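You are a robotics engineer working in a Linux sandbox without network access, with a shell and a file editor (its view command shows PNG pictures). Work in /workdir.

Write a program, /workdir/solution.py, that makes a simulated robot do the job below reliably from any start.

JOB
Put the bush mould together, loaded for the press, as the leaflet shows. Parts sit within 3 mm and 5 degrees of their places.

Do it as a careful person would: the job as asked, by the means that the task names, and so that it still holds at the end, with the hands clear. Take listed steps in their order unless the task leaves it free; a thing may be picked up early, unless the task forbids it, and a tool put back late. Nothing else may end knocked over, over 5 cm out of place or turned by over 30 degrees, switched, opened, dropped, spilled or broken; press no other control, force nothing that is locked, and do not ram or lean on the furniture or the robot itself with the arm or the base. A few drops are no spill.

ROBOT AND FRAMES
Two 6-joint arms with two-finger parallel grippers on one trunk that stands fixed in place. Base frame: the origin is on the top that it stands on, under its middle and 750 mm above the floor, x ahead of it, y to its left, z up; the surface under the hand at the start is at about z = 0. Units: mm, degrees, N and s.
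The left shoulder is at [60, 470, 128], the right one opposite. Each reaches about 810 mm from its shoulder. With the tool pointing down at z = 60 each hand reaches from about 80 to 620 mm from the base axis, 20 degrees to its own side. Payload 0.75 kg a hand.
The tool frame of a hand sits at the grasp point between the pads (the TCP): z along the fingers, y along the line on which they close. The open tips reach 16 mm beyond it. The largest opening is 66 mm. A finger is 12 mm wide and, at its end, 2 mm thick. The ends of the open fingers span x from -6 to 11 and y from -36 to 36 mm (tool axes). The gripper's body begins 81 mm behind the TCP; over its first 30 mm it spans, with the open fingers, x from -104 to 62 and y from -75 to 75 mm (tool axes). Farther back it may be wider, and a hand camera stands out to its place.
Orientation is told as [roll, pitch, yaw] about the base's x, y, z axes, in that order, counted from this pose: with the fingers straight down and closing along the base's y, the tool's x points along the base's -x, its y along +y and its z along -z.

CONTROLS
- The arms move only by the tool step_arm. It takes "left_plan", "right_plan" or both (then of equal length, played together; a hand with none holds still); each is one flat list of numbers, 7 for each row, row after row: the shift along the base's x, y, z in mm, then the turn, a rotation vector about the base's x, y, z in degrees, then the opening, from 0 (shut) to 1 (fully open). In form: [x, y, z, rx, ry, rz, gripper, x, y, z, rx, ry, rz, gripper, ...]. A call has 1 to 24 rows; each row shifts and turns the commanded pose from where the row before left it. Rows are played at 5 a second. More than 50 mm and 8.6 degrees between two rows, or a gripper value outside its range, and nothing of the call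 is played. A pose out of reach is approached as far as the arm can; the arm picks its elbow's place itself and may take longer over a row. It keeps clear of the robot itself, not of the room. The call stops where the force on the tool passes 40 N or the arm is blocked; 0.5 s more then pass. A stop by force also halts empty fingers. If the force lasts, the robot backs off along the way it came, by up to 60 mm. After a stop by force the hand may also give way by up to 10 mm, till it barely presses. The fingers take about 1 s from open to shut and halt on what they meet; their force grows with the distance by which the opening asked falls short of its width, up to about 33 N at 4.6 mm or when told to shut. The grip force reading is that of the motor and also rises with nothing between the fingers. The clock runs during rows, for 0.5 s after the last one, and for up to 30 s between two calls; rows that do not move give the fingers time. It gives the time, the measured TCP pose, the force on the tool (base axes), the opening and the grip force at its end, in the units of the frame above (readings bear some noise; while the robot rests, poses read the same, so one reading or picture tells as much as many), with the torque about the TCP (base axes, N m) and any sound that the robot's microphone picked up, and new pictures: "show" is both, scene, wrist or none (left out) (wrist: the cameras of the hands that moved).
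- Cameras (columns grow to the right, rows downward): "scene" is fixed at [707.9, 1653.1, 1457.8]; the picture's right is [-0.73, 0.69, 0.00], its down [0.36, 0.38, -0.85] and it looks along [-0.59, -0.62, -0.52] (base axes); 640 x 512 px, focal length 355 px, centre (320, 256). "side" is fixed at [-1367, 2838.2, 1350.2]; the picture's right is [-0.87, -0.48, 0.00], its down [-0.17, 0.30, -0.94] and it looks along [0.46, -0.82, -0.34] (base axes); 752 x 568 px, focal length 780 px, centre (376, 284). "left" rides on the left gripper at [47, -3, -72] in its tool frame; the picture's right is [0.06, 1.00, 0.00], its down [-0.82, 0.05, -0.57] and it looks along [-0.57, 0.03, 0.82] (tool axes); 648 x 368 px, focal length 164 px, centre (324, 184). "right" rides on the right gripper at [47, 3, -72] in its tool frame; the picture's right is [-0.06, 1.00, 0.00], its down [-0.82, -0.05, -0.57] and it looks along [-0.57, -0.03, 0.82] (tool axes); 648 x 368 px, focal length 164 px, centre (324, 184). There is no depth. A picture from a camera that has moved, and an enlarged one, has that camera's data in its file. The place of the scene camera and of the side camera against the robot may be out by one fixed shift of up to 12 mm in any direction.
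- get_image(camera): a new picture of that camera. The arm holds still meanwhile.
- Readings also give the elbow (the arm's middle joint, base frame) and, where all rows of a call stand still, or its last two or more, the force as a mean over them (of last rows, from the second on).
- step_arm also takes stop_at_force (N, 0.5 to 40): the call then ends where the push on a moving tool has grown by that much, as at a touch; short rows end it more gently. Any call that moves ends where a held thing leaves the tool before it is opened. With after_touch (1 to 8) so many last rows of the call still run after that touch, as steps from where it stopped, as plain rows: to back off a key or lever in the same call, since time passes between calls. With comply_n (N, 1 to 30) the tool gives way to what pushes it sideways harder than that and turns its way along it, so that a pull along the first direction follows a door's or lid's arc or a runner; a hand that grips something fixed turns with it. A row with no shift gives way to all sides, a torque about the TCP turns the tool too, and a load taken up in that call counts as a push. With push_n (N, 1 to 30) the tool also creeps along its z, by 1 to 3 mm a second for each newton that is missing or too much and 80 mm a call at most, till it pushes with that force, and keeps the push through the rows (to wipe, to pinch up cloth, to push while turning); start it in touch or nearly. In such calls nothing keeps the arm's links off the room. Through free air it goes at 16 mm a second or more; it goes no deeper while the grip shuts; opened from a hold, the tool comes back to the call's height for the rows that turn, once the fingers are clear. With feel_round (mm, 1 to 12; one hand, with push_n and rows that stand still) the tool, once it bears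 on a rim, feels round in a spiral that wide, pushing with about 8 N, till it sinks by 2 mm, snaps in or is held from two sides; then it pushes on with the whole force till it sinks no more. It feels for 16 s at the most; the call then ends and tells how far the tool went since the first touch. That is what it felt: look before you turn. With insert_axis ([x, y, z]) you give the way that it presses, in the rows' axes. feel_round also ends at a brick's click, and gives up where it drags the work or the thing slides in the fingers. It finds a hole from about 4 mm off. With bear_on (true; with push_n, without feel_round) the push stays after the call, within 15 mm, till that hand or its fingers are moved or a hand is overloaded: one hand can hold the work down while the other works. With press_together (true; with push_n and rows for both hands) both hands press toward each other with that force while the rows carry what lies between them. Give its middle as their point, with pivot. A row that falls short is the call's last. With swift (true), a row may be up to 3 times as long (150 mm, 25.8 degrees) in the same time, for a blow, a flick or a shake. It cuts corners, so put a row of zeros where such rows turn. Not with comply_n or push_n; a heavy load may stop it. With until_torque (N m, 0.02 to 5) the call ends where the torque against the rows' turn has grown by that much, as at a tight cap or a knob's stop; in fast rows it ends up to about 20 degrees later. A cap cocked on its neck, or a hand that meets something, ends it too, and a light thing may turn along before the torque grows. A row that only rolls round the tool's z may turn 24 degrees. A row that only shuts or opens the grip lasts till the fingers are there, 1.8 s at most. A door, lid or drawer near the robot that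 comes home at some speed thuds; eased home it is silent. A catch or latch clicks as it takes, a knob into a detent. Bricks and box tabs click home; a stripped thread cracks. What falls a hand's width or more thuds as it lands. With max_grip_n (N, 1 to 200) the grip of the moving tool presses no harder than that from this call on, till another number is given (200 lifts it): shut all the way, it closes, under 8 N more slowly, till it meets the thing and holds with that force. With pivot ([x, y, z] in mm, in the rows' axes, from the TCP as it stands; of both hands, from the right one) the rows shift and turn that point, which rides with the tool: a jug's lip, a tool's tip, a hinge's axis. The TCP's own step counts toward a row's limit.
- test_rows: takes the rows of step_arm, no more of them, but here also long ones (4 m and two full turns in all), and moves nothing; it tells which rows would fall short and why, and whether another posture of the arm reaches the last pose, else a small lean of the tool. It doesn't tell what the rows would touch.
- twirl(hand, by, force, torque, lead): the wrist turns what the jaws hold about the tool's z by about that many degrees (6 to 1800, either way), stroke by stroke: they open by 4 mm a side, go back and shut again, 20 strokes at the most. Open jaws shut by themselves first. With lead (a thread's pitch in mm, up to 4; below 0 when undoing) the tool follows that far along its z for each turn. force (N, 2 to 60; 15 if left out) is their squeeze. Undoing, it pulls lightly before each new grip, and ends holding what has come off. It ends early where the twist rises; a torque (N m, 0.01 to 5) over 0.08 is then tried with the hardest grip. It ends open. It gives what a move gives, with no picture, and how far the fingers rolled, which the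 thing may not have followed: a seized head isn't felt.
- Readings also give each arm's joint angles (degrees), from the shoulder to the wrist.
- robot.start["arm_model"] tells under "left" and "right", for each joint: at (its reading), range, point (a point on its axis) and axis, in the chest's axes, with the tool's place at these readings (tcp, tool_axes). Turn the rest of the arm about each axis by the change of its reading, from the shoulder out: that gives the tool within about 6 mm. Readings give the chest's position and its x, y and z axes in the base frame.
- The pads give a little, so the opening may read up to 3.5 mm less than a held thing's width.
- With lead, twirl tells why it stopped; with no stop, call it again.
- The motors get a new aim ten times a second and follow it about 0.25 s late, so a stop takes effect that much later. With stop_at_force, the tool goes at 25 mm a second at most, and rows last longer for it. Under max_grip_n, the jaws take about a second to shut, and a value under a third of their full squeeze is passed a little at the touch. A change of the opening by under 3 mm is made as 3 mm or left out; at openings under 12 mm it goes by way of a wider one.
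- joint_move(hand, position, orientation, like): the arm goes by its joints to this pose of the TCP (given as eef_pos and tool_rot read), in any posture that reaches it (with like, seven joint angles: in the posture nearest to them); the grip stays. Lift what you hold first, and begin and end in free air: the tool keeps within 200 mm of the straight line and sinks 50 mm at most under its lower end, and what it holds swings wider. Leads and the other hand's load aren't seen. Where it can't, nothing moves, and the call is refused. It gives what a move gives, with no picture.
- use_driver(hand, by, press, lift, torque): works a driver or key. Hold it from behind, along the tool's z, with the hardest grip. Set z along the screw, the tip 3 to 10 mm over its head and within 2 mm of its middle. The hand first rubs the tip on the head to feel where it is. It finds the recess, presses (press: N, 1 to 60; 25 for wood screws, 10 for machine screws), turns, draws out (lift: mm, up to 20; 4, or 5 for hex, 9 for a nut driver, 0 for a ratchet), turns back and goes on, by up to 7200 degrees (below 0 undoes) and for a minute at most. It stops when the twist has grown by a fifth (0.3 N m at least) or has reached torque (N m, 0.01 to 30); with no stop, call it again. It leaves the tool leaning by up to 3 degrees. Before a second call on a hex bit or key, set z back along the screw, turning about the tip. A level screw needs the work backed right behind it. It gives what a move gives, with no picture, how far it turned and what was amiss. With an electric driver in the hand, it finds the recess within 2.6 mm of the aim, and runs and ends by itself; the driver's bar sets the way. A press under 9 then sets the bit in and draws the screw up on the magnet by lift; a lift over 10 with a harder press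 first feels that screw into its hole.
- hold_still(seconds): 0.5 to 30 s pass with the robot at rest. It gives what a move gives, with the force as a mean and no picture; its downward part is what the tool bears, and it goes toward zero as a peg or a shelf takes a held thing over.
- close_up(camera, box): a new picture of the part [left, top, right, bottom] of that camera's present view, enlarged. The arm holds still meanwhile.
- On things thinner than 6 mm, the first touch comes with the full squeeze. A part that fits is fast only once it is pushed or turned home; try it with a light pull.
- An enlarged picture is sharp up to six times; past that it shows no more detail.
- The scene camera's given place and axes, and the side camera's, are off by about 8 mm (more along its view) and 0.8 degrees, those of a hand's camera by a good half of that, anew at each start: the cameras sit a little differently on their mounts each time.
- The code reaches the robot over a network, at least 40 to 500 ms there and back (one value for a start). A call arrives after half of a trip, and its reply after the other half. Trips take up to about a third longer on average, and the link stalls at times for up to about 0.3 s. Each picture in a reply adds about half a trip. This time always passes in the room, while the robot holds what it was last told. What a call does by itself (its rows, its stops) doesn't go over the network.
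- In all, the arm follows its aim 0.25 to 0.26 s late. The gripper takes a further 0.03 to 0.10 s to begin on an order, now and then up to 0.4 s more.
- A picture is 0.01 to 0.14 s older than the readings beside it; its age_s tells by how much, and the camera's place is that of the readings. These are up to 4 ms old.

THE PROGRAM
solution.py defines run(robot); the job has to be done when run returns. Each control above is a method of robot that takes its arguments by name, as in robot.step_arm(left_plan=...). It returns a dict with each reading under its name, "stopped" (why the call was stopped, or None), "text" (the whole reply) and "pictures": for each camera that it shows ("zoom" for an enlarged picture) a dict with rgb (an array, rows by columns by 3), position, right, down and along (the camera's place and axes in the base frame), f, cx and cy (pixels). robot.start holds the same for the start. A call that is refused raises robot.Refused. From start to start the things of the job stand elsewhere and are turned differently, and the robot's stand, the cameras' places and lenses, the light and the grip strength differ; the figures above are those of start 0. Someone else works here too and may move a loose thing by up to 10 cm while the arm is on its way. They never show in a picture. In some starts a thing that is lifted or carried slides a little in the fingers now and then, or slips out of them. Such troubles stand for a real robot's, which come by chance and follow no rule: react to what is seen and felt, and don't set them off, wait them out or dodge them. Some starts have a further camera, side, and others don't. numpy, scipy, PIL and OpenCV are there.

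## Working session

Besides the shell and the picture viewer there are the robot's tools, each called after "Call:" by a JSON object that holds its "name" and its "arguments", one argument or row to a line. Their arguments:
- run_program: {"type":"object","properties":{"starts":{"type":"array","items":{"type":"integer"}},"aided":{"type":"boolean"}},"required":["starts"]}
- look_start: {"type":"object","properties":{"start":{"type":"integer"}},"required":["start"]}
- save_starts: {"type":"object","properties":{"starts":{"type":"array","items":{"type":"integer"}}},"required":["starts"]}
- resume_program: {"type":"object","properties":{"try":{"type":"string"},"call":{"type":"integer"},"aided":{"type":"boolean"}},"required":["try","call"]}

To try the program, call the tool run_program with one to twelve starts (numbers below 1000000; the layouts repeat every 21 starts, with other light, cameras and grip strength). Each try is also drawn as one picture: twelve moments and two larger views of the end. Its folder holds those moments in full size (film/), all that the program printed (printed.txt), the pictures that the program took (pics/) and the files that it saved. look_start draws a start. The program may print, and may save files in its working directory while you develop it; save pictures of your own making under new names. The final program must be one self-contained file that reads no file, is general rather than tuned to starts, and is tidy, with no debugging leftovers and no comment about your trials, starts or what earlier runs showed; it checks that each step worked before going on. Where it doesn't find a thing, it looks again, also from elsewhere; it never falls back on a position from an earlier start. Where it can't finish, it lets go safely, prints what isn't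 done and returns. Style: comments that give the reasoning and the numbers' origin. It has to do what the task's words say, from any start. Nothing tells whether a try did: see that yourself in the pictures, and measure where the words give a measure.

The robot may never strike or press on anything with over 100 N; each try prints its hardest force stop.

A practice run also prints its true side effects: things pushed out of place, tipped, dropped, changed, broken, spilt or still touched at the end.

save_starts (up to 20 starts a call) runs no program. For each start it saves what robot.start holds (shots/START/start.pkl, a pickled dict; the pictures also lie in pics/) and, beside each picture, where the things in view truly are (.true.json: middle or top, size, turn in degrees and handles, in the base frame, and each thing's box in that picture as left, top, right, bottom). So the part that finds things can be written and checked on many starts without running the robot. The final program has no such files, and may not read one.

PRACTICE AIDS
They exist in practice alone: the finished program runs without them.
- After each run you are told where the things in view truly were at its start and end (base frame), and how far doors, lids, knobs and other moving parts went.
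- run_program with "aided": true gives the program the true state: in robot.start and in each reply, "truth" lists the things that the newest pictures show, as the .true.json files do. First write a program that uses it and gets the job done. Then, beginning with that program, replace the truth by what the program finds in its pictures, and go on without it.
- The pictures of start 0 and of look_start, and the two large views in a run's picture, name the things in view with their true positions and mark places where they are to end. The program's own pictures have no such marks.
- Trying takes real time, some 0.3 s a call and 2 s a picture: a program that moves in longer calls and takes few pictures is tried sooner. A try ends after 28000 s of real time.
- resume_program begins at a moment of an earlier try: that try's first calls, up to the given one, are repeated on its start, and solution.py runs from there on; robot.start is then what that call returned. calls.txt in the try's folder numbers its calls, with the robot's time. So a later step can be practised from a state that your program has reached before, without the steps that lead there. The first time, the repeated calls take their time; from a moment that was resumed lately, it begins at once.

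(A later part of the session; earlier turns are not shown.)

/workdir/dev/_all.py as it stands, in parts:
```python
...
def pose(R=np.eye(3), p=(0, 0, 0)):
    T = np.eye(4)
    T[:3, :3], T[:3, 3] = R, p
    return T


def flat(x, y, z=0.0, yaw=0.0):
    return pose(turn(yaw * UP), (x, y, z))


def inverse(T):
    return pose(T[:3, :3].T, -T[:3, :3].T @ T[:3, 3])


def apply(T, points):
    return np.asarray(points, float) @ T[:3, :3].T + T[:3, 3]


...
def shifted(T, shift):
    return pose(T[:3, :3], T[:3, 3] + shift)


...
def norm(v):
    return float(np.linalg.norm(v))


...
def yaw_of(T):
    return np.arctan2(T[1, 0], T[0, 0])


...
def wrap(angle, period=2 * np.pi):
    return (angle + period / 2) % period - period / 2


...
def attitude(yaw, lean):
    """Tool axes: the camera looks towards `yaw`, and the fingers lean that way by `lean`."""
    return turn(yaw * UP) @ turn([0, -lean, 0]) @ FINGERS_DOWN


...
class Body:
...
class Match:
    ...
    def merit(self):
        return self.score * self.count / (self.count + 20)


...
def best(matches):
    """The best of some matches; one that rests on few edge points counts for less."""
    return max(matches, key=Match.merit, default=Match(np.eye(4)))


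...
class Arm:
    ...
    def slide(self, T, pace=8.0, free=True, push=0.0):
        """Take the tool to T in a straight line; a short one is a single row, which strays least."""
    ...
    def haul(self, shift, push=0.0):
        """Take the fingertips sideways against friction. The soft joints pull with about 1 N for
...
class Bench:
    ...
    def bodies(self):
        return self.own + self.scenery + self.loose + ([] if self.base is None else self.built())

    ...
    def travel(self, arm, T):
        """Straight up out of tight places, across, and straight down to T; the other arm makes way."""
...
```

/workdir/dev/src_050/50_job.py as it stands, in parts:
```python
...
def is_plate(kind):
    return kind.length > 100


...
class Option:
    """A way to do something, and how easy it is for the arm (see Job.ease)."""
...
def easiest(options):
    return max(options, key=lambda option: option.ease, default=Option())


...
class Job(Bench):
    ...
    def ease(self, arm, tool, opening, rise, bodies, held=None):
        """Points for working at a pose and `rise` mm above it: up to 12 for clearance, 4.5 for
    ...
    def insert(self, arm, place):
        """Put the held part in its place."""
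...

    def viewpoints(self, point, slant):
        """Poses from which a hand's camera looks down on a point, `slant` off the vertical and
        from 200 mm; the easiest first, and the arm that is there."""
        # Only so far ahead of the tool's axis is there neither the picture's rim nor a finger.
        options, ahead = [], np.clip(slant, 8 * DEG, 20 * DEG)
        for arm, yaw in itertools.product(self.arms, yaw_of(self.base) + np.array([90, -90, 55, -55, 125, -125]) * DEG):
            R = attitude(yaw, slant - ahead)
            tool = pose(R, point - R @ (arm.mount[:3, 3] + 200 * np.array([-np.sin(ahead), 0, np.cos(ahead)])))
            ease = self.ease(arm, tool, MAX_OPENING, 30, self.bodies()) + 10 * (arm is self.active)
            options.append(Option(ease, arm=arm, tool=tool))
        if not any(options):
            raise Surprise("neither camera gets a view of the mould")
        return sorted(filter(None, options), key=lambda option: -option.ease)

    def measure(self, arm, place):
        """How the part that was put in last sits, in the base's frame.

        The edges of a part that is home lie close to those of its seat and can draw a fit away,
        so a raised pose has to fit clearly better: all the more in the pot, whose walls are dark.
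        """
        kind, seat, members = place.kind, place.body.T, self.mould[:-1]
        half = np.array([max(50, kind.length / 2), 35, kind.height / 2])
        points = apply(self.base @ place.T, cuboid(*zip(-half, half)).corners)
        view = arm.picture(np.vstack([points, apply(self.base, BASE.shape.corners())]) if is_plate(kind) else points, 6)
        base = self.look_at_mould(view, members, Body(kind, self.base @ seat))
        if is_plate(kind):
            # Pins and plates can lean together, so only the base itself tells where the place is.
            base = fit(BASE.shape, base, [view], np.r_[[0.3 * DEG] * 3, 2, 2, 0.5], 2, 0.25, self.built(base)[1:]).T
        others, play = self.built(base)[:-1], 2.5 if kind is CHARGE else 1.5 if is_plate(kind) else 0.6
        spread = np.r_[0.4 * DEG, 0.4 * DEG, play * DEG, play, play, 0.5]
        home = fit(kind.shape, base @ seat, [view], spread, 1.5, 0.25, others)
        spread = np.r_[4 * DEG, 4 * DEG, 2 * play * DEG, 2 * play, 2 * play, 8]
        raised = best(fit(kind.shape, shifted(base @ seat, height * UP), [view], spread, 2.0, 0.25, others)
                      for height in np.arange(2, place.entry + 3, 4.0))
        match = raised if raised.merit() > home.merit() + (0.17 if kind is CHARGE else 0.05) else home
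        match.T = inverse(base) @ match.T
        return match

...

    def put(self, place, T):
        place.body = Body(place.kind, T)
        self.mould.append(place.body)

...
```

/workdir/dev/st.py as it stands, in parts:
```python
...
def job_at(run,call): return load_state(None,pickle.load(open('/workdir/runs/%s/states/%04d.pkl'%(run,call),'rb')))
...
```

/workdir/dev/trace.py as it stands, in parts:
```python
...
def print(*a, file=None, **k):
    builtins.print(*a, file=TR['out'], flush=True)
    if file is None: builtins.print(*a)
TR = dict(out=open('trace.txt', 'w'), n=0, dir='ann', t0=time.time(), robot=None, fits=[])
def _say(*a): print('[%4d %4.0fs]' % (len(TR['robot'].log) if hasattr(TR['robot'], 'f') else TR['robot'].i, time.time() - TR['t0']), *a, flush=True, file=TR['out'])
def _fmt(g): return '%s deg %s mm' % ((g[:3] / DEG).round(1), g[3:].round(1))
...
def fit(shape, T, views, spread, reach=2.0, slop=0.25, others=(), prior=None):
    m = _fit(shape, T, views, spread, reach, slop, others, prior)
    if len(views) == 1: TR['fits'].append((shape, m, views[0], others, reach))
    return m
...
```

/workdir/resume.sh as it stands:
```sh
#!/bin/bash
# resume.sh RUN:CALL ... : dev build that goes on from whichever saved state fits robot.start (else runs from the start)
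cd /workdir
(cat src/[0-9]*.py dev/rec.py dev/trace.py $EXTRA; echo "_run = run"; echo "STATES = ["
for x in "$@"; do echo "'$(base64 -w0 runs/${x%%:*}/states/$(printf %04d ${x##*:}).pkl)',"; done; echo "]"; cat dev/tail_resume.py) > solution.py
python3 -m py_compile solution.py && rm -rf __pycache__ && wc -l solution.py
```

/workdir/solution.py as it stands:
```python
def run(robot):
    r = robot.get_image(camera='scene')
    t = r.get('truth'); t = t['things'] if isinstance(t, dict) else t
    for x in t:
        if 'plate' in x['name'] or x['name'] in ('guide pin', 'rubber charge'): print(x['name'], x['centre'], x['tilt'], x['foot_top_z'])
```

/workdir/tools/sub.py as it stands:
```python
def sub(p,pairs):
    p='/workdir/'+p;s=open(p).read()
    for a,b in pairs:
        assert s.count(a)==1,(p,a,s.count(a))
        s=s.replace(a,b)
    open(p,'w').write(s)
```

Call:
{"name": "resume_program", "arguments": {
  "try": "051_start224",
  "call": 537,
  "aided": true
}}

```text
start 224: the program ran to its end; ended at 1005 s after 1 calls; force stops 0; side effects: bm plunger is still touched; picture: runs/053_start224/film.png
truly, at the start (base frame, mm): mould base middle [240.0, 20.0, 12.0], turned -90.0 degrees; guide pin middle [365.0, 124.0, 50.0], turned -90.0 degrees; guide pin middle [365.0, -84.0, 50.0], turned -90.0 degrees; core pin middle [107.0, -9.0, 20.0], turned 73.0 degrees; inner tube middle [421.0, 38.0, 12.0], turned -56.0 degrees; outer shell middle [209.0, 335.0, 12.0], turned 154.0 degrees; core pin middle [312.0, 95.0, 20.0], turned -136.0 degrees; inner tube middle [424.0, 137.0, 12.0], turned 84.0 degrees; outer shell middle [404.0, 342.0, 12.0], turned -168.0 degrees; core pin middle [100.0, -122.0, 20.0], turned -149.0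 degrees; inner tube middle [148.0, 148.0, 12.0], turned -162.0 degrees; outer shell middle [205.0, 255.0, 12.0], turned 159.0 degrees; cavity plate middle [193.0, -230.0, 12.0], turned -88.0 degrees; pot plate middle [296.0, -226.0, 10.0], turned -83.0 degrees; rubber charge middle [97.0, 295.0, 6.0], turned -156.0 degrees; rubber charge middle [283.0, 252.0, 6.0], turned 24.0 degrees
truly, at the end (base frame, mm): mould base middle [240.0, 20.0, 12.0], turned -90.0 degrees; guide pin middle [240.0, 105.0, 51.0], turned -101.0 degrees; guide pin middle [239.0, -67.0, 51.0], turned -79.0 degrees; core pin middle [240.0, 67.0, 27.0], turned 33.0 degrees; inner tube middle [240.0, 67.0, 36.0], turned 35.0 degrees; outer shell middle [240.0, 19.0, 36.0], turned 121.0 degrees; core pin middle [240.0, 20.0, 27.0], turned -150.0 degrees; inner tube middle [240.0, 20.0, 36.0], turned 176.0 degrees; outer shell middle [240.0, 66.0, 36.0], turned 133.0 degrees; core pin middle [240.0, -27.0, 27.0], turned -149.0 degrees; inner tube middle [240.0, -27.0, 36.0], turned -173.0 degrees; outer shell middle [240.0, -28.0, 36.0], turned 130.0 degrees; cavity plate middle [240.0, 19.0, 36.0], turned -90.0 degrees; pot plate middle [239.0, 18.0, 58.0], turned -90.0 degrees; rubber charge middle [239.0, 48.0, 58.0], turned 90.0 degrees; rubber charge middle [239.0, -10.0, 58.0], turned -90.0 degrees
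guide pin [240.0, 105.0, 51.0] 2 [7.0, 94.0]
guide pin [239.0, -67.0, 51.0] 3 [7.0, 95.0]
cavity plate [240.0, 19.0, 36.0] 0 [24.0, 48.0]
pot plate [239.0, 18.0, 58.0] 0 [48.0, 68.0]
rubber charge [239.0, 48.0, 58.0] 0 [52.0, 64.0]
rubber charge [239.0, -10.0, 58.0] 0 [52.0, 64.0]
```

View /tmp/v.png

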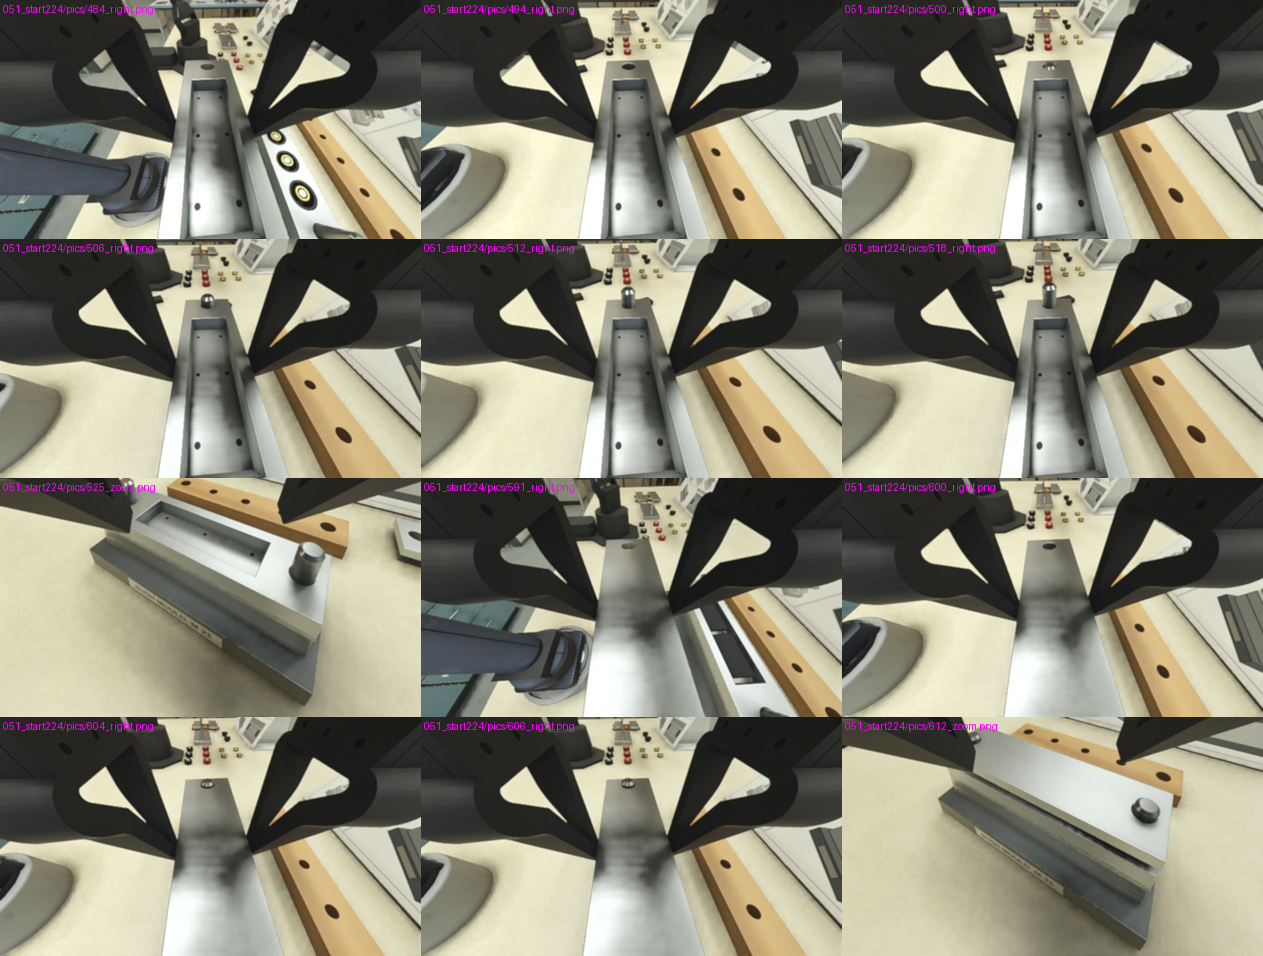

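```bash
cd /workdir && cp dev/final_050.py solution.py; for d in runs/0[2-4]*; do if [ -d $d/states ]; then echo $d $(ls $d/states | tail -5 | tr -d '.pkl' | tr '\n' ' '); fi; done | tail -50; cat src/35_room.py
```

```text
runs/020_start7 0418 0443 0478 0500 0527
runs/020_start8 0375 0406 0439 0459 0480
runs/023_start0 0417 0438 0476 0501 0520
runs/023_start10 0419 0441 0474 0496 0516
runs/023_start11 0391 0413 0444 0463 0481
runs/023_start13 0494 0527 0539 0579 0598
runs/023_start15 0378 0403 0436 0457 0478
runs/023_start16 0548 0597 0628 0651 0672
runs/023_start17 0353 0379 0409 0444 0482
runs/023_start18 0375 0398 0438 0458 0485
runs/023_start19 0624 0674 0701 0734 0757
runs/023_start4 0513 0588 0663 0738 0813
runs/023_start6 0450 0472 0483 0505 0532
runs/023_start9 0366 0394 0426 0448 0467
runs/024_start4 0034 0063 0100 0119 0139
runs/025_start21 0382 0411 0439 0468 0488
runs/025_start22 0413 0416 0479 0502 0523
runs/025_start23 0403 0425 0454 0482 0505
runs/025_start24 0442 0466 0504 0523 0542
runs/025_start25 0455 0477 0507 0527 0546
runs/025_start26 0369 0394 0425 0444 0484
runs/025_start27 0424 0450 0483 0509 0532
runs/025_start28 0649 0706 0740 0759 0781
runs/025_start29 0421 0472 0498 0517 0537
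runs/025_start30 0396 0408 0473 0495 0516
runs/025_start31 0545 0576 0607 0638 0669
runs/025_start32 0382 0406 0434 0455 0474
runs/026_start31 0156 0181 0215 0235 0254
runs/027_start33 0445 0471 0507 0527 0551
runs/027_start34 0372 0398 0430 0450 0468
runs/027_start35 0449 0473 0507 0526 0548
runs/027_start36 0381 0405 0436 0456 0475
runs/027_start37 0449 0477 0504 0528 0551
runs/027_start38 0384 0413 0416 0468 0487
runs/027_start39 0401 0431 0468 0486 0507
runs/027_start40 0397 0425 0465 0491 0512
runs/027_start46 0478 0500 0528 0551 0570
runs/027_start49 0480 0506 0538 0557 0580
runs/027_start52 0374 0403 0439 0458 0477
runs/027_start61 0406 0428 0455 0489 0510
runs/037_start116 0212 0242 0267 0290 0312
runs/042_start116 0242 0308 0340 0397 0465
runs/042_start125 0330 0386 0410 0471 0532
runs/043_start116 0169 0225 0295 0356 0415
runs/044_start125 0220 0295 0357 0368 0440
runs/045_start116 0155 0186 0230 0253 0278
runs/046_start116 1301 1406 1494 1598 1686
runs/047_start116 0527 0560 0580 0634 0644
runs/048_start116 0000 0020 0058 0086
runs/049_start125 0240 0264 0284 0323 0359

# ---------------------------------------------------------------- clearances and ways

FAR = 25.0          # clearances aren't told beyond this
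ROOMY = 14.0        # clearance for brisk moves, in which the tool strays by up to about 8 mm


def finger_solids(tool, opening):
    return [(FINGER, tool @ frame) for frame in finger_frames(opening)]


def hand_solids(tool, opening, held=None):
    load = solids_of([Body(held.kind, tool @ held.T)]) if held else []
    return finger_solids(tool, opening) + [(solid, tool) for solid in HAND] + load


def lowest(solids):
    return min(apply(T, solid.corners)[:, 2].min() for solid, T in solids)


def highest(solids):
    return max(apply(T, solid.corners)[:, 2].max() for solid, T in solids)


def overlaps(body, others):
    points = np.vstack([apply(T, s.middle + 0.7 * (s.points - s.middle)) for s, T in solids_of([body])])
    return any(solid.distance(apply(inverse(T), points)).min() < 0 for solid, T in solids_of(others))


class Obstacles:
    """Solids that stand still."""

    def __init__(self, solids):
        self.solids = [(s, inverse(T), apply(T, s.points)) for s, T in solids]
        self.middles = np.array([apply(T, s.middle) for s, T in solids]).reshape(-1, 3)
        self.radii = np.array([s.radius for s, _ in solids])

    def clearance(self, moving):
        """Two convex bodies meet with an edge of one of them."""
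        least = FAR
        for solid, T in moving:
            points, middle = apply(T, solid.points), apply(T, solid.middle)
            for i in np.nonzero(np.linalg.norm(self.middles - middle, axis=1) - self.radii - solid.radius < least)[0]:
                other, back, edges = self.solids[i]
                if other.distance(apply(back, middle)) - solid.radius < least:
                    near = edges[np.linalg.norm(edges - middle, axis=1) < solid.radius + least]
                    least = min(least, other.distance(apply(back, points)).min(),
                                solid.distance(apply(inverse(T), near)).min(initial=FAR))
        return least


def climb(arm, q, room):
    """Joint readings straight up from q until `room(q)` is ample, or the reach ends."""
    path = [q]
    while room(path[-1]) < ROOMY + 2 and len(path) < 18:
        q = arm.solve(shifted(arm.tool(path[0]), 8 * len(path) * UP), path[-1])
        if q is None:
            break
        path.append(q)
    return path


def way(arm, start, goal, room):
    """Corners of a joint move that keeps `room(q)` mm clear: direct, else higher or nearer.

    Lifting at the shoulder and bending the elbow never leave the reach; the wrist makes up
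    for both, so the tool keeps its lean.
    """
    def bent(q, lift, bend):
        change = np.array([0, -lift - 0.6 * bend, bend, 0, lift - 0.4 * bend, 0]) * DEG
        return np.clip(q + change, *arm.limits)

    needed, ways = min(ROOMY, room(start) - 1.5, room(goal) - 1.5), []
    for lift, bend in itertools.product((0, 5, 10, 16, 24), (0, 25, 50, -25)):
        corners = [bent(start, lift, 0), bent(0.8 * start + 0.2 * goal, lift, bend),
                   bent(0.2 * start + 0.8 * goal, lift, bend), bent(goal, lift, 0), goal]
        ways.append((min(room(q) for q in arm.timed(corners, 14, start)), corners))
        if ways[-1][0] >= needed:
            break
    clear, corners = max(ways, key=lambda w: w[0])
    if clear < min(needed, 6):
        raise Trouble("the %s arm finds no free way" % arm.name)
    return corners
```

```bash
cd /workdir && cat src/20_vision.py; cat dev/st.py dev/t39.py; cat tools/off.py
```

```text
# ---------------------------------------------------------------- pictures

WIDTH, HEIGHT, FOCAL = 648, 368, 163.5      # a hand camera's whole picture
FAINT = 2.5     # grey levels a pixel: an edge this steep counts half (grain is about 0.7)


class View:
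    """One picture with the arm's state. Its camera pose follows the arm's calibration."""

    def __init__(self, arm, picture):
        self.arm, self.q, self.opening = arm, arm.q.copy(), arm.opening
        self.f, self.centre = picture["f"], np.array([picture["cx"], picture["cy"]]) - 0.5
        self.rgb = np.asarray(picture["rgb"])
        self.smooth = cv2.GaussianBlur(self.rgb.astype(np.float32), (0, 0), 0.7)
        self.update()
        # Which pixels show no finger, with room for the camera's place being a little off.
        self.free = np.ones((HEIGHT, WIDTH), np.uint8)
        for frame in finger_frames(self.opening):
            outline = self.project(apply(self.tool @ frame, FINGER.points[FINGER.points[:, 2] > -50]))
            cv2.fillConvexPoly(self.free, cv2.convexHull(outline.astype(np.int32)), 0)
        self.free = cv2.erode(self.free, np.ones((int(self.f / 50) + 3,) * 2))
        self.table = np.percentile(self.smooth[::8, ::8].reshape(-1, 3), 75, axis=0) + 1

    def update(self):
        self.tool = self.arm.tool(self.q)
        self.camera = self.tool @ self.arm.mount

    def align(self, seen, known):
        """Take it that the camera is off, where it has a thing at `seen` that stands at `known`."""
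        self.tool, self.camera = (known @ inverse(seen) @ T for T in (self.tool, self.camera))

    def pixels(self, local):
        return local[..., :2] / np.maximum(local[..., 2:], 1.0) * self.f + self.centre

    def project(self, points):
        return self.pixels(apply(inverse(self.camera), points))

    def scale(self, points):
        """Pixels to a millimetre at these points."""
        return self.f / np.maximum((points - self.camera[:3, 3]) @ self.camera[:3, 2], 20)

    def ground(self, uv, height):
        """Where the rays through these pixels meet a level plane (3 m off, near the horizon)."""
        rays = unit(np.c_[(uv - self.centre) / self.f, np.ones(len(uv))]) @ self.camera[:3, :3].T
        return self.camera[:2, 3] + rays[:, :2] * (height - self.camera[2, 3]) / np.minimum(rays[:, 2:], -0.08)

    def covers(self, points):
        local = apply(inverse(self.camera), points)
        uv = self.pixels(local)
        return local[:, 2].max() > 20 and (uv.max(0) > 0).all() and (uv.min(0) < (WIDTH, HEIGHT)).all()

    def sees(self, points, others=()):
        """Which points lie in the picture and behind neither a finger nor one of `others`."""
        uv = self.project(points)
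        free = ((uv > 2) & (uv < (WIDTH - 3, HEIGHT - 3))).all(-1)
        fingers = [(FINGER, self.tool @ frame) for frame in finger_frames(self.opening)]
        free[free] = in_sight(self.camera[:3, 3], points[free], fingers + solids_of(others))
        return free

    def samples(self, shape, T, others):
        """The edge points of a shape at T that show here, and their normals in the picture."""
        points, along = shape.edges(apply(inverse(T), self.camera[:3, 3]))
        points, along = apply(T, points), along @ T[:3, :3].T
        if others is not None:
            seen = self.sees(points, others)
            points, along = points[seen], along[seen]
        uv = self.project(points)
        normals = unit(self.project(points + 0.1 * along) - uv)[:, ::-1] * (1, -1)
        return points, uv, normals

    def tints(self, shape, T, others):
        """Colours within a shape's outline, as shares of the table's (most of any picture)."""
        solid = shape.solids[0]
        points = apply(T, solid.middle + 0.9 * (solid.points - solid.middle))
        points = points[self.sees(points, others)]
        return lookup(self.smooth, self.project(points)[None])[0] / self.table if len(points) else np.zeros((0, 3))

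    def edge_peaks(self, uv, normals, reach):
        """Along each normal: the sub-pixel offsets of the edges and how much each counts."""
        steps = np.arange(-reach - 2, reach + 3)[None, :, None]
        profile = sum(lookup(self.smooth, (uv + k * normals[:, ::-1] * (1, -1))[:, None]
                             + steps * normals[:, None]) for k in (-1.5, 0, 1.5)) / 3
        slope = np.sqrt(((profile[:, 2:] - profile[:, :-2]) ** 2).mean(2)) / 2
        a, b, c = slope[:, :-2], slope[:, 1:-1], slope[:, 2:]
        peak = (b >= a) & (b > c)
        offsets = np.arange(-reach, reach + 1) + peak * 0.5 * (a - c) / np.minimum(a - 2 * b + c, -1e-6)
        # Sharpening puts weaker echoes beside an edge; they count by their share of it.
        echo = b / np.maximum(cv2.dilate(slope, np.ones((1, 7)))[:, 1:-1], 1e-3)
        return offsets, peak * echo * b ** 2 / (b ** 2 + FAINT ** 2)


def lookup(image, uv):
    uv = uv.astype(np.float32)
    return cv2.remap(image, uv[..., 0], uv[..., 1], cv2.INTER_LINEAR, borderMode=cv2.BORDER_REPLICATE)


class Match:
    """A shape's pose in pictures: `score` is the share of its `count` edge points found."""

    def __init__(self, T, score=0.0, count=0, information=None):
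        self.T, self.score, self.count, self.information = T, score, count, information

    def merit(self):
        return self.score * self.count / (self.count + 20)


def fit(shape, T, views, spread, reach=2.0, slop=0.25, others=(), prior=None):
    """Pull a shape from T onto the edges in `views`.

    Each sample is drawn to the edges within `reach` mm, then to ever nearer ones, down to
    `slop` mm or a pixel. `spread` is how far the pose may be from `prior` (T if none is given),
    as a nudge.
    """
    prior = T if prior is None else prior
    stiffness = np.diag(1 / np.square(spread)) if np.ndim(spread) == 1 else np.linalg.inv(spread)
    views = [view for view in views if view.covers(apply(T, shape.corners()))]
    if not views:
        return Match(T)
    scale = np.median([view.scale(T[:3, 3]) for view in views])
    first, last = max(1.0, reach * scale), max(1.0, slop * scale)
    for width in np.r_[np.geomspace(max(first, last), last, int(np.log(first / last + 1) / 0.45) + 2), last]:
        rows = []
        for view in views:
            points, uv, normals = view.samples(shape, T, others)
            if len(points):
                local = apply(inverse(view.camera), points)
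                pull = np.c_[normals, -(normals * local[:, :2]).sum(1) / local[:, 2]]
                pull = view.f / local[:, 2:] * pull @ view.camera[:3, :3].T
                rows.append((np.c_[np.cross(points - T[:3, 3], pull), pull],
                             *view.edge_peaks(uv, normals, int(2.5 * width) + 1)))
        if not rows:
            return Match(T)
        J, offsets, strength = (np.vstack(column) for column in zip(*rows))
        x, back = np.zeros(6), gap(prior, T)
        for _ in range(3):
            w = strength * np.exp(-0.5 * ((offsets - (J @ x)[:, None]) / width) ** 2)
            total = w.sum(1)
            # Neighbouring samples share their errors, so four count as one reading.
            weighted = J.T * (total / (total + 0.2)) / (4 * width ** 2)
            information = weighted @ J
            x = np.linalg.solve(information + stiffness,
                                weighted @ ((w * offsets).sum(1) / (total + 1e-9)) + stiffness @ back)
        T = nudge(T, x)
    return Match(T, float(w.max(1).mean()), len(J), information)


def best(matches):
    """The best of some matches; one that rests on few edge points counts for less."""
    return max(matches, key=Match.merit, default=Match(np.eye(4)))


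def edge_map(views, height, low, size, step):
    """The views' edges laid on a level plane, where only those at its height coincide.

    Each is a complex number with twice the gradient's angle, so dark on light is the same as
    light on dark, and a length that saturates at 1, so faint edges count as much as strong ones.
    """
    total, weight = np.zeros(size[::-1], np.complex64), np.full(size[::-1], 1e-3, np.float32)
    for view in views:
        outline = (view.ground(np.array([(0, 0), (WIDTH, 0), (0, HEIGHT), (WIDTH, HEIGHT)]), height) - low) / step
        (x0, y0), (x1, y1) = (np.clip(v, 0, size).astype(int) for v in (outline.min(0), outline.max(0)))
        if min(x1 - x0, y1 - y0) < 5:
            continue
        x, y = np.meshgrid(low[0] + step * np.arange(x0, x1), low[1] + step * np.arange(y0, y1))
        grid = np.dstack([x, y, np.full_like(x, height)])
        uv, scale = view.project(grid), view.scale(grid)
        blur = 0.7 * step * np.median(scale)
        image = lookup(cv2.GaussianBlur(view.smooth, (0, 0), blur) if blur > 0.8 else view.smooth, uv)
        gx, gy = (cv2.Sobel(image, cv2.CV_32F, i, 1 - i, scale=1 / 8) for i in (1, 0))
        # Near and steep views tell more than far and slanting ones.
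        share = cv2.remap(view.free, *np.moveaxis(uv.astype(np.float32), 2, 0), cv2.INTER_NEAREST)
        share = share * (scale * np.abs(unit(grid - view.camera[:3, 3])[..., 2]) ** 2) ** 2
        field = (gx * gx - gy * gy + 2j * gx * gy).mean(2) / ((gx * gx + gy * gy).mean(2) + FAINT ** 2)
        total[y0:y1, x0:x1] += share * field
        weight[y0:y1, x0:x1] += share
    return total / weight


def candidates(shape, rest, yaws, views, low, high, count):
    """Likely poses of a shape that lies as `rest`, between the corners `low` and `high`: where
    its outline from above best covers the views' edges. `yaws` is the angle it may be turned by."""
    points, along = shape.edges(apply(inverse(rest), (0, 0, 1e4)))
    points, along = apply(rest, points), along @ rest[:3, :3].T
    level = np.abs(along[:, 2]) < 0.1
    top = level & (np.abs(points[:, 2] - np.percentile(points[level, 2], 70, method="nearest")) < 3)
    points, along = points[top], along[top]
    place, normal = points[:, 0] + 1j * points[:, 1], along[:, 1] - 1j * along[:, 0]
    radius = np.abs(place).max()
    step = max(0.8, radius / 45)
    low = np.array(low, float) - radius
    size = np.array([cv2.getOptimalDFTSize(int(v)) for v in (np.array(high) + radius - low) / step])
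    spectrum = fft2(edge_map(views, points[:, 2].mean(), low, size, step))
    scores, turns = np.zeros(size[::-1], np.float32), np.zeros(size[::-1])
    # From one turn to the next the outline's far end moves by two cells.
    for yaw in np.arange(0, yaws + 1e-6, 2 * step / radius):
        cells = place * np.exp(1j * yaw) / step
        template = np.zeros(size[::-1], np.complex64)
        np.add.at(template, (np.rint(cells.imag).astype(int), np.rint(cells.real).astype(int)),
                  (normal * np.exp(1j * yaw)) ** 2 / len(place))
        score = ifft2(spectrum * fft2(template).conj()).real
        turns[score > scores] = yaw
        scores = np.maximum(scores, score)
    rim = int(radius / step)
    peaks = scores >= np.maximum(cv2.dilate(scores, np.ones((9, 9))), 0.12)
    rows, columns = np.array(np.nonzero(peaks[rim:-rim, rim:-rim])) + rim
    return [flat(*(low + step * np.array([columns[i], rows[i]])), 0, turns[rows[i], columns[i]]) @ rest
            for i in np.argsort(-scores[rows, columns])[:count]]


# offline access to a run's saved states and views
from offline import *
exec(open('/workdir/dev/trace.py').read()[open('/workdir/dev/trace.py').read().index('KINDS = '):].split('def _save')[0])
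def job_at(run,call): return load_state(None,pickle.load(open('/workdir/runs/%s/states/%04d.pkl'%(run,call),'rb')))
def calls_of(run): return sorted(int(f[-8:-4]) for f in glob.glob('/workdir/runs/%s/states/*.pkl'%run))
_logs={}
def views_between(run,job,a,b):
    if run not in _logs: _logs[run]=load(run,False)[1]
    arms={x.name:x for x in job.arms};V=[]
    for i,(n,kw,r,tag) in enumerate(_logs[run][:b]):
        if 'left_eef_pos' in r:
            for x in job.arms:
                if x.name+'_plan' in kw or kw.get('hand')==x.name: x.read(r)
        elif n in('close_up','get_image') and i+1>=a:
            v=View(arms[kw['camera']],list(unpack(dict(r))['pictures'].values())[0]);v.call=i+1;v.truth=r.get('truth');V.append(v)
    return V
from picview import *
B={211:(290,-30,-90),212:(297,-41,-95),213:(307,-39,-80),214:(242,5,-84),219:(230,-73,-82),220:(253,23,-102),221:(230,26,-97),230:(310,-57,-90)}
pl=leaflet_places();mem=[Body(BASE,np.eye(4))]+[Body(p.kind,p.T) for p in pl if is_plate(p.kind) or p.kind is GUIDE_PIN];A=Assembly(mem)
for s,(x,y,a) in B.items():
    v=picview(sorted(glob.glob('/workdir/runs/050_start%d/pics/*.png'%s))[-1]);T0=flat(x,y,12,a*DEG)
    m=best(fit(A,nudge(T0,np.r_[0,0,0,d]),[v],ROUGH,5,.4) for d in itertools.product((-14,0,14),(-14,0,14),(-8,8)))
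    m=fit(A,m.T,[v],ROUGH,1.5,.25);bod=[Body(b.kind,m.T@b.T) for b in mem];sp=np.r_[[.3*DEG]*3,2,2,.5]
    b=fit(BASE.shape,m.T,[v],sp,2,.25,bod[1:]);k=fit(PLUNGER_PLATE.shape,bod[-1].T,[v],sp,2,.25,bod[:-1])
    g=gap(inverse(b.T)@k.T,pl[-1].T);print(s,'%.2f %.2f %.2f'%(m.merit(),b.merit(),k.merit()),(g[:3]/DEG).round(1),g[3:].round(1),'%.1f'%norm(g[3:]),flush=True)
# offsets from the true end positions, typed in as: start bx by yaw | pot | charges | plunger
import sys,numpy as np
for line in sys.stdin:
    if not line.strip(): continue
    f=line.split();s=f[0];v=np.array(f[1:],float);b=v[:2];a=np.radians(v[2]);R=np.array([[np.cos(a),np.sin(a)],[-np.sin(a),np.cos(a)]])
    P=(v[3:].reshape(-1,2)-b)@R.T;o=[]
    for n,p in zip(('pot','ch','ch','plun'),P):
        e=p-(np.sign(p[0])*28.5*(n=='ch'),0);o.append('%s (%4.1f,%4.1f)=%.1f'%(n,*e,np.hypot(*e)))
    print(s.rjust(4),*o)
```

```bash
cd /workdir && grep -n -B2 -A28 "^FINGER\b\|^FINGER =" src/10_geom.py | sed -n 1,90p; grep -n "TIP =" src/*.py; grep -n -A12 "def attitude" src/10_geom.py; cat dev/tail_drag.py | head -40
```

```text
283-FINGER_SECTIONS = np.array([(16, 6, 0, 2.5), (-4, 12, 1, 11), (-24, 20, 2.5, 21),
284-                            (-44, 29, 3.5, 25), (-58, 29, 4, 25), (-75, 21, 4, 25)])
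285:FINGER = Solid([(TIP[0] + side * half, y, z) for z, half, inner, outer in FINGER_SECTIONS
286-                for side in (-1, 1) for y in (inner, outer)])
287-# Behind the fingers: their rail, the camera, the housing opposite it and the wrist.
288-HAND = [cuboid((-35, 25), (-75, 75), (-105, -72)), cuboid((25, 62), (-15, 15), (-110, -65)),
289-        cuboid((-104, -35), (-25, 25), (-135, -81)), cuboid((-45, 45), (-50, 50), (-240, -105))]
290-
291-
292-def finger_frames(opening):
293-    """Where FINGER sits in the tool frame, and its mirror image."""
294-    return [pose(np.diag([1.0, side, 1.0]), (0, side * opening / 2, 0)) for side in (1, -1)]
295-
296-
297-def fingertips_shape(opening):
298-    """The outline of both fingertips as the hand's own camera sees it."""
299-    shape = Shape(1.0)
300-    outline = np.array([(-10.66, 2.31, -10), (-2.12, 0, 14.9), (7.92, 0, 14.9),
301-                        (7.92, 1.52, 14.9), (12.83, 12.71, -10)])
302-    for frame in finger_frames(opening):
303-        points = apply(frame, outline)
304-        for i in (0, 1, 3):
305-            shape.line(points[i], points[i + 1], -UP, -UP)
306-    return shape
307-
308-
src/10_geom.py:280:TIP = np.array([2.9, 0.0, 14.9])    # middle between the fingertips, triangulated from pictures
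79:def attitude(yaw, lean):
80-    """Tool axes: the camera looks towards `yaw`, and the fingers lean that way by `lean`."""
81-    return turn(yaw * UP) @ turn([0, -lean, 0]) @ FINGERS_DOWN
82-
83-
84-# ---------------------------------------------------------------- shapes
85-
86-class Solid:
87-    """A convex body as half spaces: for lines of sight and for clearances."""
88-
89-    def __init__(self, corners):
90-        self.corners = np.array(corners, float)
91-        hull = ConvexHull(self.corners)
def run(robot):
    robot = TR['robot'] = Recorder(robot); TR['t0'] = time.time()
    import base64
    st = robot.start; states = [pickle.loads(base64.b64decode(s)) for s in STATES]
    job = load_state(robot, min(states, key=lambda d: sum(norm(a['q'] / DEG - np.array(st[a['name'] + '_joint angles'])[JOINTS]) for a in d['arms'])))
    a, b = [x for x in job.mould if x.kind is CHARGE]; A, B = a.T, b.T
    try:
        job.centre_charges()
        for da, db, ya in (((3.5, 0, 0), (0, 2.8, 0), 0), ((0, 0, 0), (0, 0, 0), 0), ((-2, -2.5, 0), (-3.5, 0, 0), 0), ((0, 0, 0), (0, 0, 0), 0), ((0, 3, 0), (2.5, -2.5, 0), 0), ((0, 0, 0), (0, 0, 0), 0)):
            a.T, b.T = shifted(A, da) @ flat(0, 0, 0, ya * DEG), shifted(B, db); _say('new target', da, db, ya)
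            job.centre_charges()
    except Exception: print(traceback.format_exc())
```

```bash
cd /workdir/tools && python3 - <<'E'
from sub import sub
sub('src/50_job.py', [
('''    def viewpoints(self, point, slant):
        """Poses from which a hand's camera looks down on a point, `slant` off the vertical and
        from 200 mm; the easiest first, and the arm that is there."""
        # Only so far ahead of the tool's axis is there neither the picture's rim nor a finger.
        options, ahead = [], np.clip(slant, 8 * DEG, 20 * DEG)
        for arm, yaw in itertools.product(self.arms, yaw_of(self.base) + np.array([90, -90, 55, -55, 125, -125]) * DEG):
''', '''    def viewpoints(self, point, slant, yaws=(90, -90, 55, -55, 125, -125)):
        """Poses from which a hand's camera looks down on a point, `slant` off the vertical, at
        one of `yaws` to the mould's length and from 200 mm; the easiest first, and the arm that is there."""
        # Only so far ahead of the tool's axis is there neither the picture's rim nor a finger.
        options, ahead = [], np.clip(slant, 8 * DEG, 20 * DEG)
        for arm, yaw in itertools.product(self.arms, yaw_of(self.base) + np.array(yaws) * DEG):
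'''),
('''        home = fit(kind.shape, base @ seat, [view], spread, 1.5, 0.25, others)
''', '''        starts = [flat(x, y) for x in (0, 2.5, -2.5) for y in (0, 2, -2)] if is_plate(kind) else [np.eye(4)]
        home = best(fit(kind.shape, base @ seat @ start, [view], spread, 1.5, 0.25, others) for start in starts)
'''),
('''    def put(self, place, T):
''', '''    def shove(self, body, shift):
        """Push a plate at the middle of an end or side, whichever does more for `shift`.

        The shut fingers lean by more than their edge slopes, so only their 10 mm wide tip touches.
        """
        kind, T = body.kind, body.T
        axis = np.abs(shift @ T[:3, :2]).argmax()
        ahead = T[:3, axis] * np.sign(shift @ T[:3, axis])
        tip = apply(T, (kind.height / 2 - 6) * UP) - ((kind.length, kind.width)[axis] / 2 + 4.7) * ahead
        options = []
        for arm, (yaw, lean) in itertools.product(self.arms, ((0, 22), (180, -15))):
            R = attitude(np.arctan2(ahead[1], ahead[0]) + yaw * DEG, lean * DEG)
            tool = pose(R, tip - R @ TIP)
            options.append(Option(self.ease(arm, shifted(tool, -16 * ahead), 0, 50, self.bodies()), arm=arm, tool=tool))
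        if not any(options):
            return
        arm, tool = easiest(options).arm, easiest(options).tool
        arm.grip = 0
        self.travel(arm, shifted(tool, 4 * UP - 20 * ahead))
        for distance in (12, 7, 3):
            arm.slide(shifted(tool, -distance * ahead))
        arm.haul(apply(tool, TIP) - apply(arm.tool(), TIP) + (shift @ ahead) * ahead)
        arm.slide(shifted(tool, -16 * ahead), free=False)

    def put(self, place, T):
''')])
E
cd /workdir; cat > dev/x_lean.py <<'E'
# injected: aim of plates is biased; then a ring of views, and shoves
BIAS = BIASV
_aim2 = Job.aim
def _a(s, arm, pl):
    plan, base = _aim2(s, arm, pl)
    return plan, (base @ flat(*BIAS) if is_plate(pl.kind) else base)
Job.aim = _a
def _truth(s):
    r = TR['robot'].get_image(camera='scene'); t = r['truth']; t = t['things'] if isinstance(t, dict) else t
    b = [x for x in t if x['name'] == 'mould base'][0]; B = flat(*b['centre'][:2], 0, yaw_of(s.base))
    _say('TRUE', [(x['name'][:6], (apply(inverse(B), x['centre'])[:2]).round(1).tolist(), x['tilt']) for x in t if ('plate' in x['name'] or x['name'] in ('guide pin', 'rubber charge')) and abs(apply(inverse(B), x['centre'])[1]) < 20])
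def _look(s, pl, o, tag=''):
    s.travel(o.arm, o.tool); m = s.measure(o.arm, pl); g = gap(m.T, pl.body.T)
    _say('RING', tag, o.arm.name, 'yaw %d' % (wrap(np.arctan2(-o.tool[1, 0], -o.tool[0, 0]) - yaw_of(s.base)) / DEG), 'ease %.1f' % o.ease, _fmt(g), '%.2f' % m.merit())
    return m
_verify2 = Job.verify
def _v(s, pl):
    if not is_plate(pl.kind): return _verify2(s, pl)
    P = (s.base @ pl.T)[:3, 3]; _truth(s)
    opts = []
    for slant in (45, 25):
        try: opts += [(o, slant) for o in s.viewpoints(P, slant * DEG, (90, -90))]
        except Trouble as e: _say(e)
    for o, slant in sorted(opts, key=lambda o: o[0].arm is not s.active): m = _look(s, pl, o, slant)
    for i in range(3):
        m = _look(s, pl, s.viewpoints(P, 35 * DEG, (90, -90))[0], 35)
        T = s.base @ m.T; shift = (s.base @ pl.body.T - T)[:3, 3] * (1, 1, 0)
        if norm(shift) < 1.0 or i == 2: break
        s.shove(Body(pl.kind, T), 0.8 * shift); _say('SHOVED', (s.base[:3, :3].T @ shift * .8).round(1)); _truth(s)
Job.verify = _v
E
sed 's/BIASV/(2.0, 0)/' dev/x_lean.py > /tmp/x.py; EXTRA=/tmp/x.py ./resume.sh 027_start34:468 027_start36:475 027_start52:477 027_start38:487; python3 - <<'E'
import sys; sys.path.insert(0,'dev')
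import os; os.chdir('dev')
from st import *
for r,c in (('027_start34',468),('027_start36',475),('027_start52',477),('027_start38',487)):
    j=job_at(r,c); print(r,[p.kind.name for p in j.to_do], j.base[:2,3].round(), round(yaw_of(j.base)/DEG), sorted(j.arms[0].__dict__))
E
```

```text
2119 solution.py
027_start34 ['plunger plate'] [242.  19.] -93 ['aim', 'aim_known', 'axes', 'band', 'doubt', 'errors', 'foot', 'force', 'grip', 'heading', 'held', 'home', 'limits', 'mount', 'name', 'opening', 'points', 'q', 'robot', 'shoulder', 'side', 'told_mount', 'zero']
027_start36 ['plunger plate'] [253.   5.] -87 ['aim', 'aim_known', 'axes', 'band', 'doubt', 'errors', 'foot', 'force', 'grip', 'heading', 'held', 'home', 'limits', 'mount', 'name', 'opening', 'points', 'q', 'robot', 'shoulder', 'side', 'told_mount', 'zero']
027_start52 ['plunger plate'] [256.  23.] -102 ['aim', 'aim_known', 'axes', 'band', 'doubt', 'errors', 'foot', 'force', 'grip', 'heading', 'held', 'home', 'limits', 'mount', 'name', 'opening', 'points', 'q', 'robot', 'shoulder', 'side', 'told_mount', 'zero']
027_start38 ['plunger plate'] [268.  -0.] -94 ['aim', 'aim_known', 'axes', 'band', 'doubt', 'errors', 'foot', 'force', 'grip', 'heading', 'held', 'home', 'limits', 'mount', 'name', 'opening', 'points', 'q', 'robot', 'shoulder', 'side', 'told_mount', 'zero']
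```

Call:
{"name": "resume_program", "arguments": {
  "try": "027_start34",
  "call": 468,
  "aided": true
}}

```text
start 34: the program ran to its end; ended at 1134 s after 65 calls; force stops 0; side effects: none; picture: runs/054_start34/film.png
truly, at the start (base frame, mm): mould base middle [250.0, 16.0, 12.0], turned -93.0 degrees; guide pin middle [365.0, 124.0, 50.0], turned -90.0 degrees; guide pin middle [365.0, -84.0, 50.0], turned -90.0 degrees; core pin middle [289.0, -127.0, 20.0], turned -14.0 degrees; inner tube middle [80.0, 5.0, 12.0], turned -97.0 degrees; outer shell middle [95.0, -57.0, 12.0], turned -35.0 degrees; core pin middle [169.0, 16.0, 20.0], turned 134.0 degrees; inner tube middle [369.0, 176.0, 12.0], turned -98.0 degrees; outer shell middle [110.0, 321.0, 12.0], turned 152.0 degrees; core pin middle [419.0, 27.0, 20.0], turned 174.0 degrees; inner tube middle [303.0, 334.0, 12.0], turned -56.0 degrees; outer shell middle [378.0, 352.0, 12.0], turned 26.0 degrees; cavity plate middle [65.0, -241.0, 12.0], turned 155.0 degrees; pot plate middle [260.0, -276.0, 10.0], turned -80.0 degrees; rubber charge middle [289.0, 277.0, 6.0], turned -36.0 degrees; rubber charge middle [85.0, 189.0, 6.0], turned -44.0 degrees
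truly, at the end (base frame, mm): mould base middle [250.0, 16.0, 12.0], turned -93.0 degrees; guide pin middle [254.0, 102.0, 51.0], turned -104.0 degrees; guide pin middle [245.0, -70.0, 51.0], turned -83.0 degrees; core pin middle [252.0, 63.0, 27.0], turned 11.0 degrees; outer shell middle [247.0, -31.0, 36.0], turned 44.0 degrees; inner tube middle [250.0, 16.0, 36.0], turned -70.0 degrees; outer shell middle [251.0, 63.0, 36.0], turned 177.0 degrees; core pin middle [248.0, -31.0, 27.0], turned 121.0 degrees; inner tube middle [248.0, -31.0, 36.0], turned -117.0 degrees; outer shell middle [249.0, 17.0, 36.0], turned -23.0 degrees; cavity plate middle [250.0, 16.0, 36.0], turned 87.0 degrees; pot plate middle [250.0, 16.0, 58.0], turned -93.0 degrees; rubber charge middle [249.0, -12.0, 58.0], turned -92.0 degrees; rubber charge middle [252.0, 44.0, 58.0], turned -93.0 degrees; plunger plate middle [250.0, 15.0, 75.0], turned -93.0 degrees; set button middle [251.0, 407.0, 6.0], turned -80.0 degrees
The plunger plate came to rest 17 mm above its place; aiming again.
The mould is together and loaded.
```

```bash
cd /workdir && d=$(ls -d runs/* | tail -1); echo $d; cut -c1-210 $d/trace.txt | grep -v "merits\|in hand"
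```

```text
runs/054_start34
[   0    0s] PLAN plunger plate 0.0 right from [ 432. -324.] ease 20.8/20.5 lean 0 
[   5    9s]     step off 0.97 z 41.5 [-0.  -0.   0.1] deg [-1.   0.1 -1.5] mm F [1.8 0.5 1.9] 
[   6   10s]     step off 1.14 z 40.5 [ 0.  -0.2  0.1] deg [ 0.  -1.1  0.5] mm F [-0.5 -0.3  2.2] 
[   8   13s]     step off 0.69 z 21.3 [-0.   0.3 -0.1] deg [-0.3 -0.6 -0.3] mm F [-2.2 -0.8  2.2] 
[   9   14s]   picked: opening 55.7 off [-0.  -0.1 -0.1] deg [ 0.2  0.  -0.9] mm
[  15   32s]     step off 1.06 z 109.0 [-0.2 -0.   0.2] deg [ 0.1 -0.9 -0.1] mm F [-1.9 -8.4 -6.1] 
[  16   34s]     step off 2.03 z 105.4 [0.4 0.2 0.1] deg [-1.   1.4 -0.7] mm F [ 1.2  4.2 -1.4] 
[  17   35s]     step off 2.08 z 104.5 [-0.  -0.4 -0.4] deg [ 1.3 -0.5 -1.6] mm F [ 0.1 -1.9 -4.1] 
[  18   36s]     step off 1.31 z 104.5 [-0.2 -0.3  0.4] deg [ 0.1 -0.9 -1.6] mm F [-1.6 -6.7 -5.3] 
[  19   38s]     step off 1.47 z 104.4 [0.2 0.  0.1] deg [-1.1  0.6 -1.7] mm F [-0.4 -2.3 -4.1] 
[  20   39s]     step off 0.96 z 104.5 [ 0.  -0.1 -0.3] deg [-0.5  0.3 -1.6] mm F [-2.  -5.5 -5.5] 
[  21   40s]     step off 0.22 z 104.5 [-0.  -0.3  0. ] deg [-0.   0.2 -1.6] mm F [-0.5 -4.1 -5.3] 
[  22   41s]     step off 1.32 z 104.5 [ 0.1 -0.5  0.1] deg [0.8 0.6 3.4] mm F [-0.4  1.2 -2. ] (0,)
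[  23   43s]     step off 0.69 z 104.1 [-0.1 -0.4  0.1] deg [ 0.4  0.2 -0.7] mm F [-1.3 -5.6 -4.7] 
[  24   48s]     step off 2.01 z 102.7 [ 0.4 -0.5  0.1] deg [0.7 1.6 1.6] mm F [ 0.1 -2.5  1. ] (np.int64(4),)
[  25   55s]     step off 0.33 z 103.1 [-0.2 -0.3 -0. ] deg [ 0.  -0.2  0.1] mm F [-2.3 -6.4 -5. ] 
[  26   65s]     step off 1.20 z 102.7 [ 0.3 -0.5 -0. ] deg [-0.4  1.1  2.1] mm F [-0.5  0.8 10.2] (np.int64(8),)
[  27   74s]     step off 0.40 z 102.7 [ 0.  -0.7 -0. ] deg [ 0.1  0.1 -0.3] mm F [-1.  -2.5 -3.7] 
[  28   84s]     step off 1.54 z 102.5 [ 0.3 -0.7  0. ] deg [-0.2  1.4  2.4] mm F [-3.2 -6.5 12.9] (np.int64(12),)
[  28   84s]   enter: False
The plunger plate came to rest 17 mm above its place; aiming again.
[  35  113s]     step off 1.43 z 107.5 [-0.4  0.   0.1] deg [-0.8 -0.9 -1.1] mm F [-1.4 -5.3 -3.9] 
[  36  114s]     step off 1.73 z 106.8 [ 0.1 -0.2 -0.4] deg [0.1 1.5 1.2] mm F [-1.1 -2.7 -2.7] 
[  37  116s]     step off 1.40 z 106.0 [ 0.1 -0.2 -0. ] deg [0.1 1.4 0.4] mm F [-0.2  1.6 -1.9] 
[  38  117s]     step off 0.73 z 105.7 [-0.3 -0.1  0.4] deg [-0.2 -0.1  0.1] mm F [ 0.8 -0.7 -3.4] 
[  39  123s]     step off 1.35 z 100.9 [-0.  -0.4  0.1] deg [-0.6  1.2  0.3] mm F [1.4 4.4 0.9] (0,)
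[  40  134s]     step off 1.86 z 100.4 [ 0.2 -0.5 -0. ] deg [-0.2  1.8  2. ] mm F [0.8 2.2 0.8] (np.int64(0),)
[  41  148s]     step off 1.32 z 94.7 [-0.4 -0.6 -0.1] deg [-1.2  0.9 -3.3] mm F [ 1.   1.2 -2.2] (np.int64(4),)
[  41  148s]   enter: True
[  43  163s]     slide z 84.7 [ 0.  -0.3 -0.1] deg [-0.   1.5  0.1] mm F [ 0.5  2.1 -1.2] (0,)
[  43  163s]   lower: True [ 0.  -0.3 -0.1] deg [-0.7  2.   0.1] mm F [ 0.5  2.1 -1.2]
[  47  178s] TRUE [('guide ', [-86.1, -0.4], 0), ('guide ', [86.1, -0.6], 1), ('cavity', [0.0, 0.0], 0), ('pot pl', [0.0, 0.0], 0), ('rubber', [28.0, 0.4], 0), ('rubber', [-28.1, 0.6], 0), ('plunge', [1.0, 0.1]
[  50  185s]   SITS plunger plate [-1.4 -0.3 -0.3] deg [ 0.3  0.8 -0.9] mm home 0.82 raised 0.87
[  50  185s] RING 45 right yaw 90 ease 29.9 [-1.4 -0.3 -0.3] deg [ 0.3  0.8 -0.9] mm 0.82
[  52  189s]   SITS plunger plate [-1.  -0.2 -0.2] deg [ 0.4 -0.1 -0.5] mm home 0.83 raised 0.88
[  52  189s] RING 25 right yaw 90 ease 28.3 [-1.  -0.2 -0.2] deg [ 0.4 -0.1 -0.5] mm 0.83
[  55  198s]   SITS plunger plate [-1.8 -0.1 -0.2] deg [ 0.5  1.  -1.4] mm home 0.74 raised 0.82
[  55  198s] RING 45 left yaw 90 ease 20.5 [-1.8 -0.1 -0.2] deg [ 0.5  1.  -1.4] mm 0.82
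[  57  202s]   SITS plunger plate [-0.6 -0.2 -0.2] deg [ 0.4 -0.1 -0.3] mm home 0.75 raised 0.80
[  57  202s] RING 25 left yaw 90 ease 21.0 [-0.6 -0.2 -0.2] deg [ 0.4 -0.1 -0.3] mm 0.76
[  60  211s]   SITS plunger plate [ 2.1 -0.2 -0.1] deg [ 0.3 -0.5 -1.3] mm home 0.67 raised 0.75
[  60  211s] RING 25 left yaw -90 ease 17.9 [ 2.1 -0.2 -0.1] deg [ 0.3 -0.5 -1.3] mm 0.75
[  63  219s]   SITS plunger plate [-0.8  0.  -0.1] deg [ 0.8  0.1 -0.4] mm home 0.83 raised 0.87
[  63  219s] RING 35 left yaw 90 ease 30.7 [-0.8  0.  -0.1] deg [ 0.8  0.1 -0.4] mm 0.83
The mould is together and loaded.
[  65  224s] end
```

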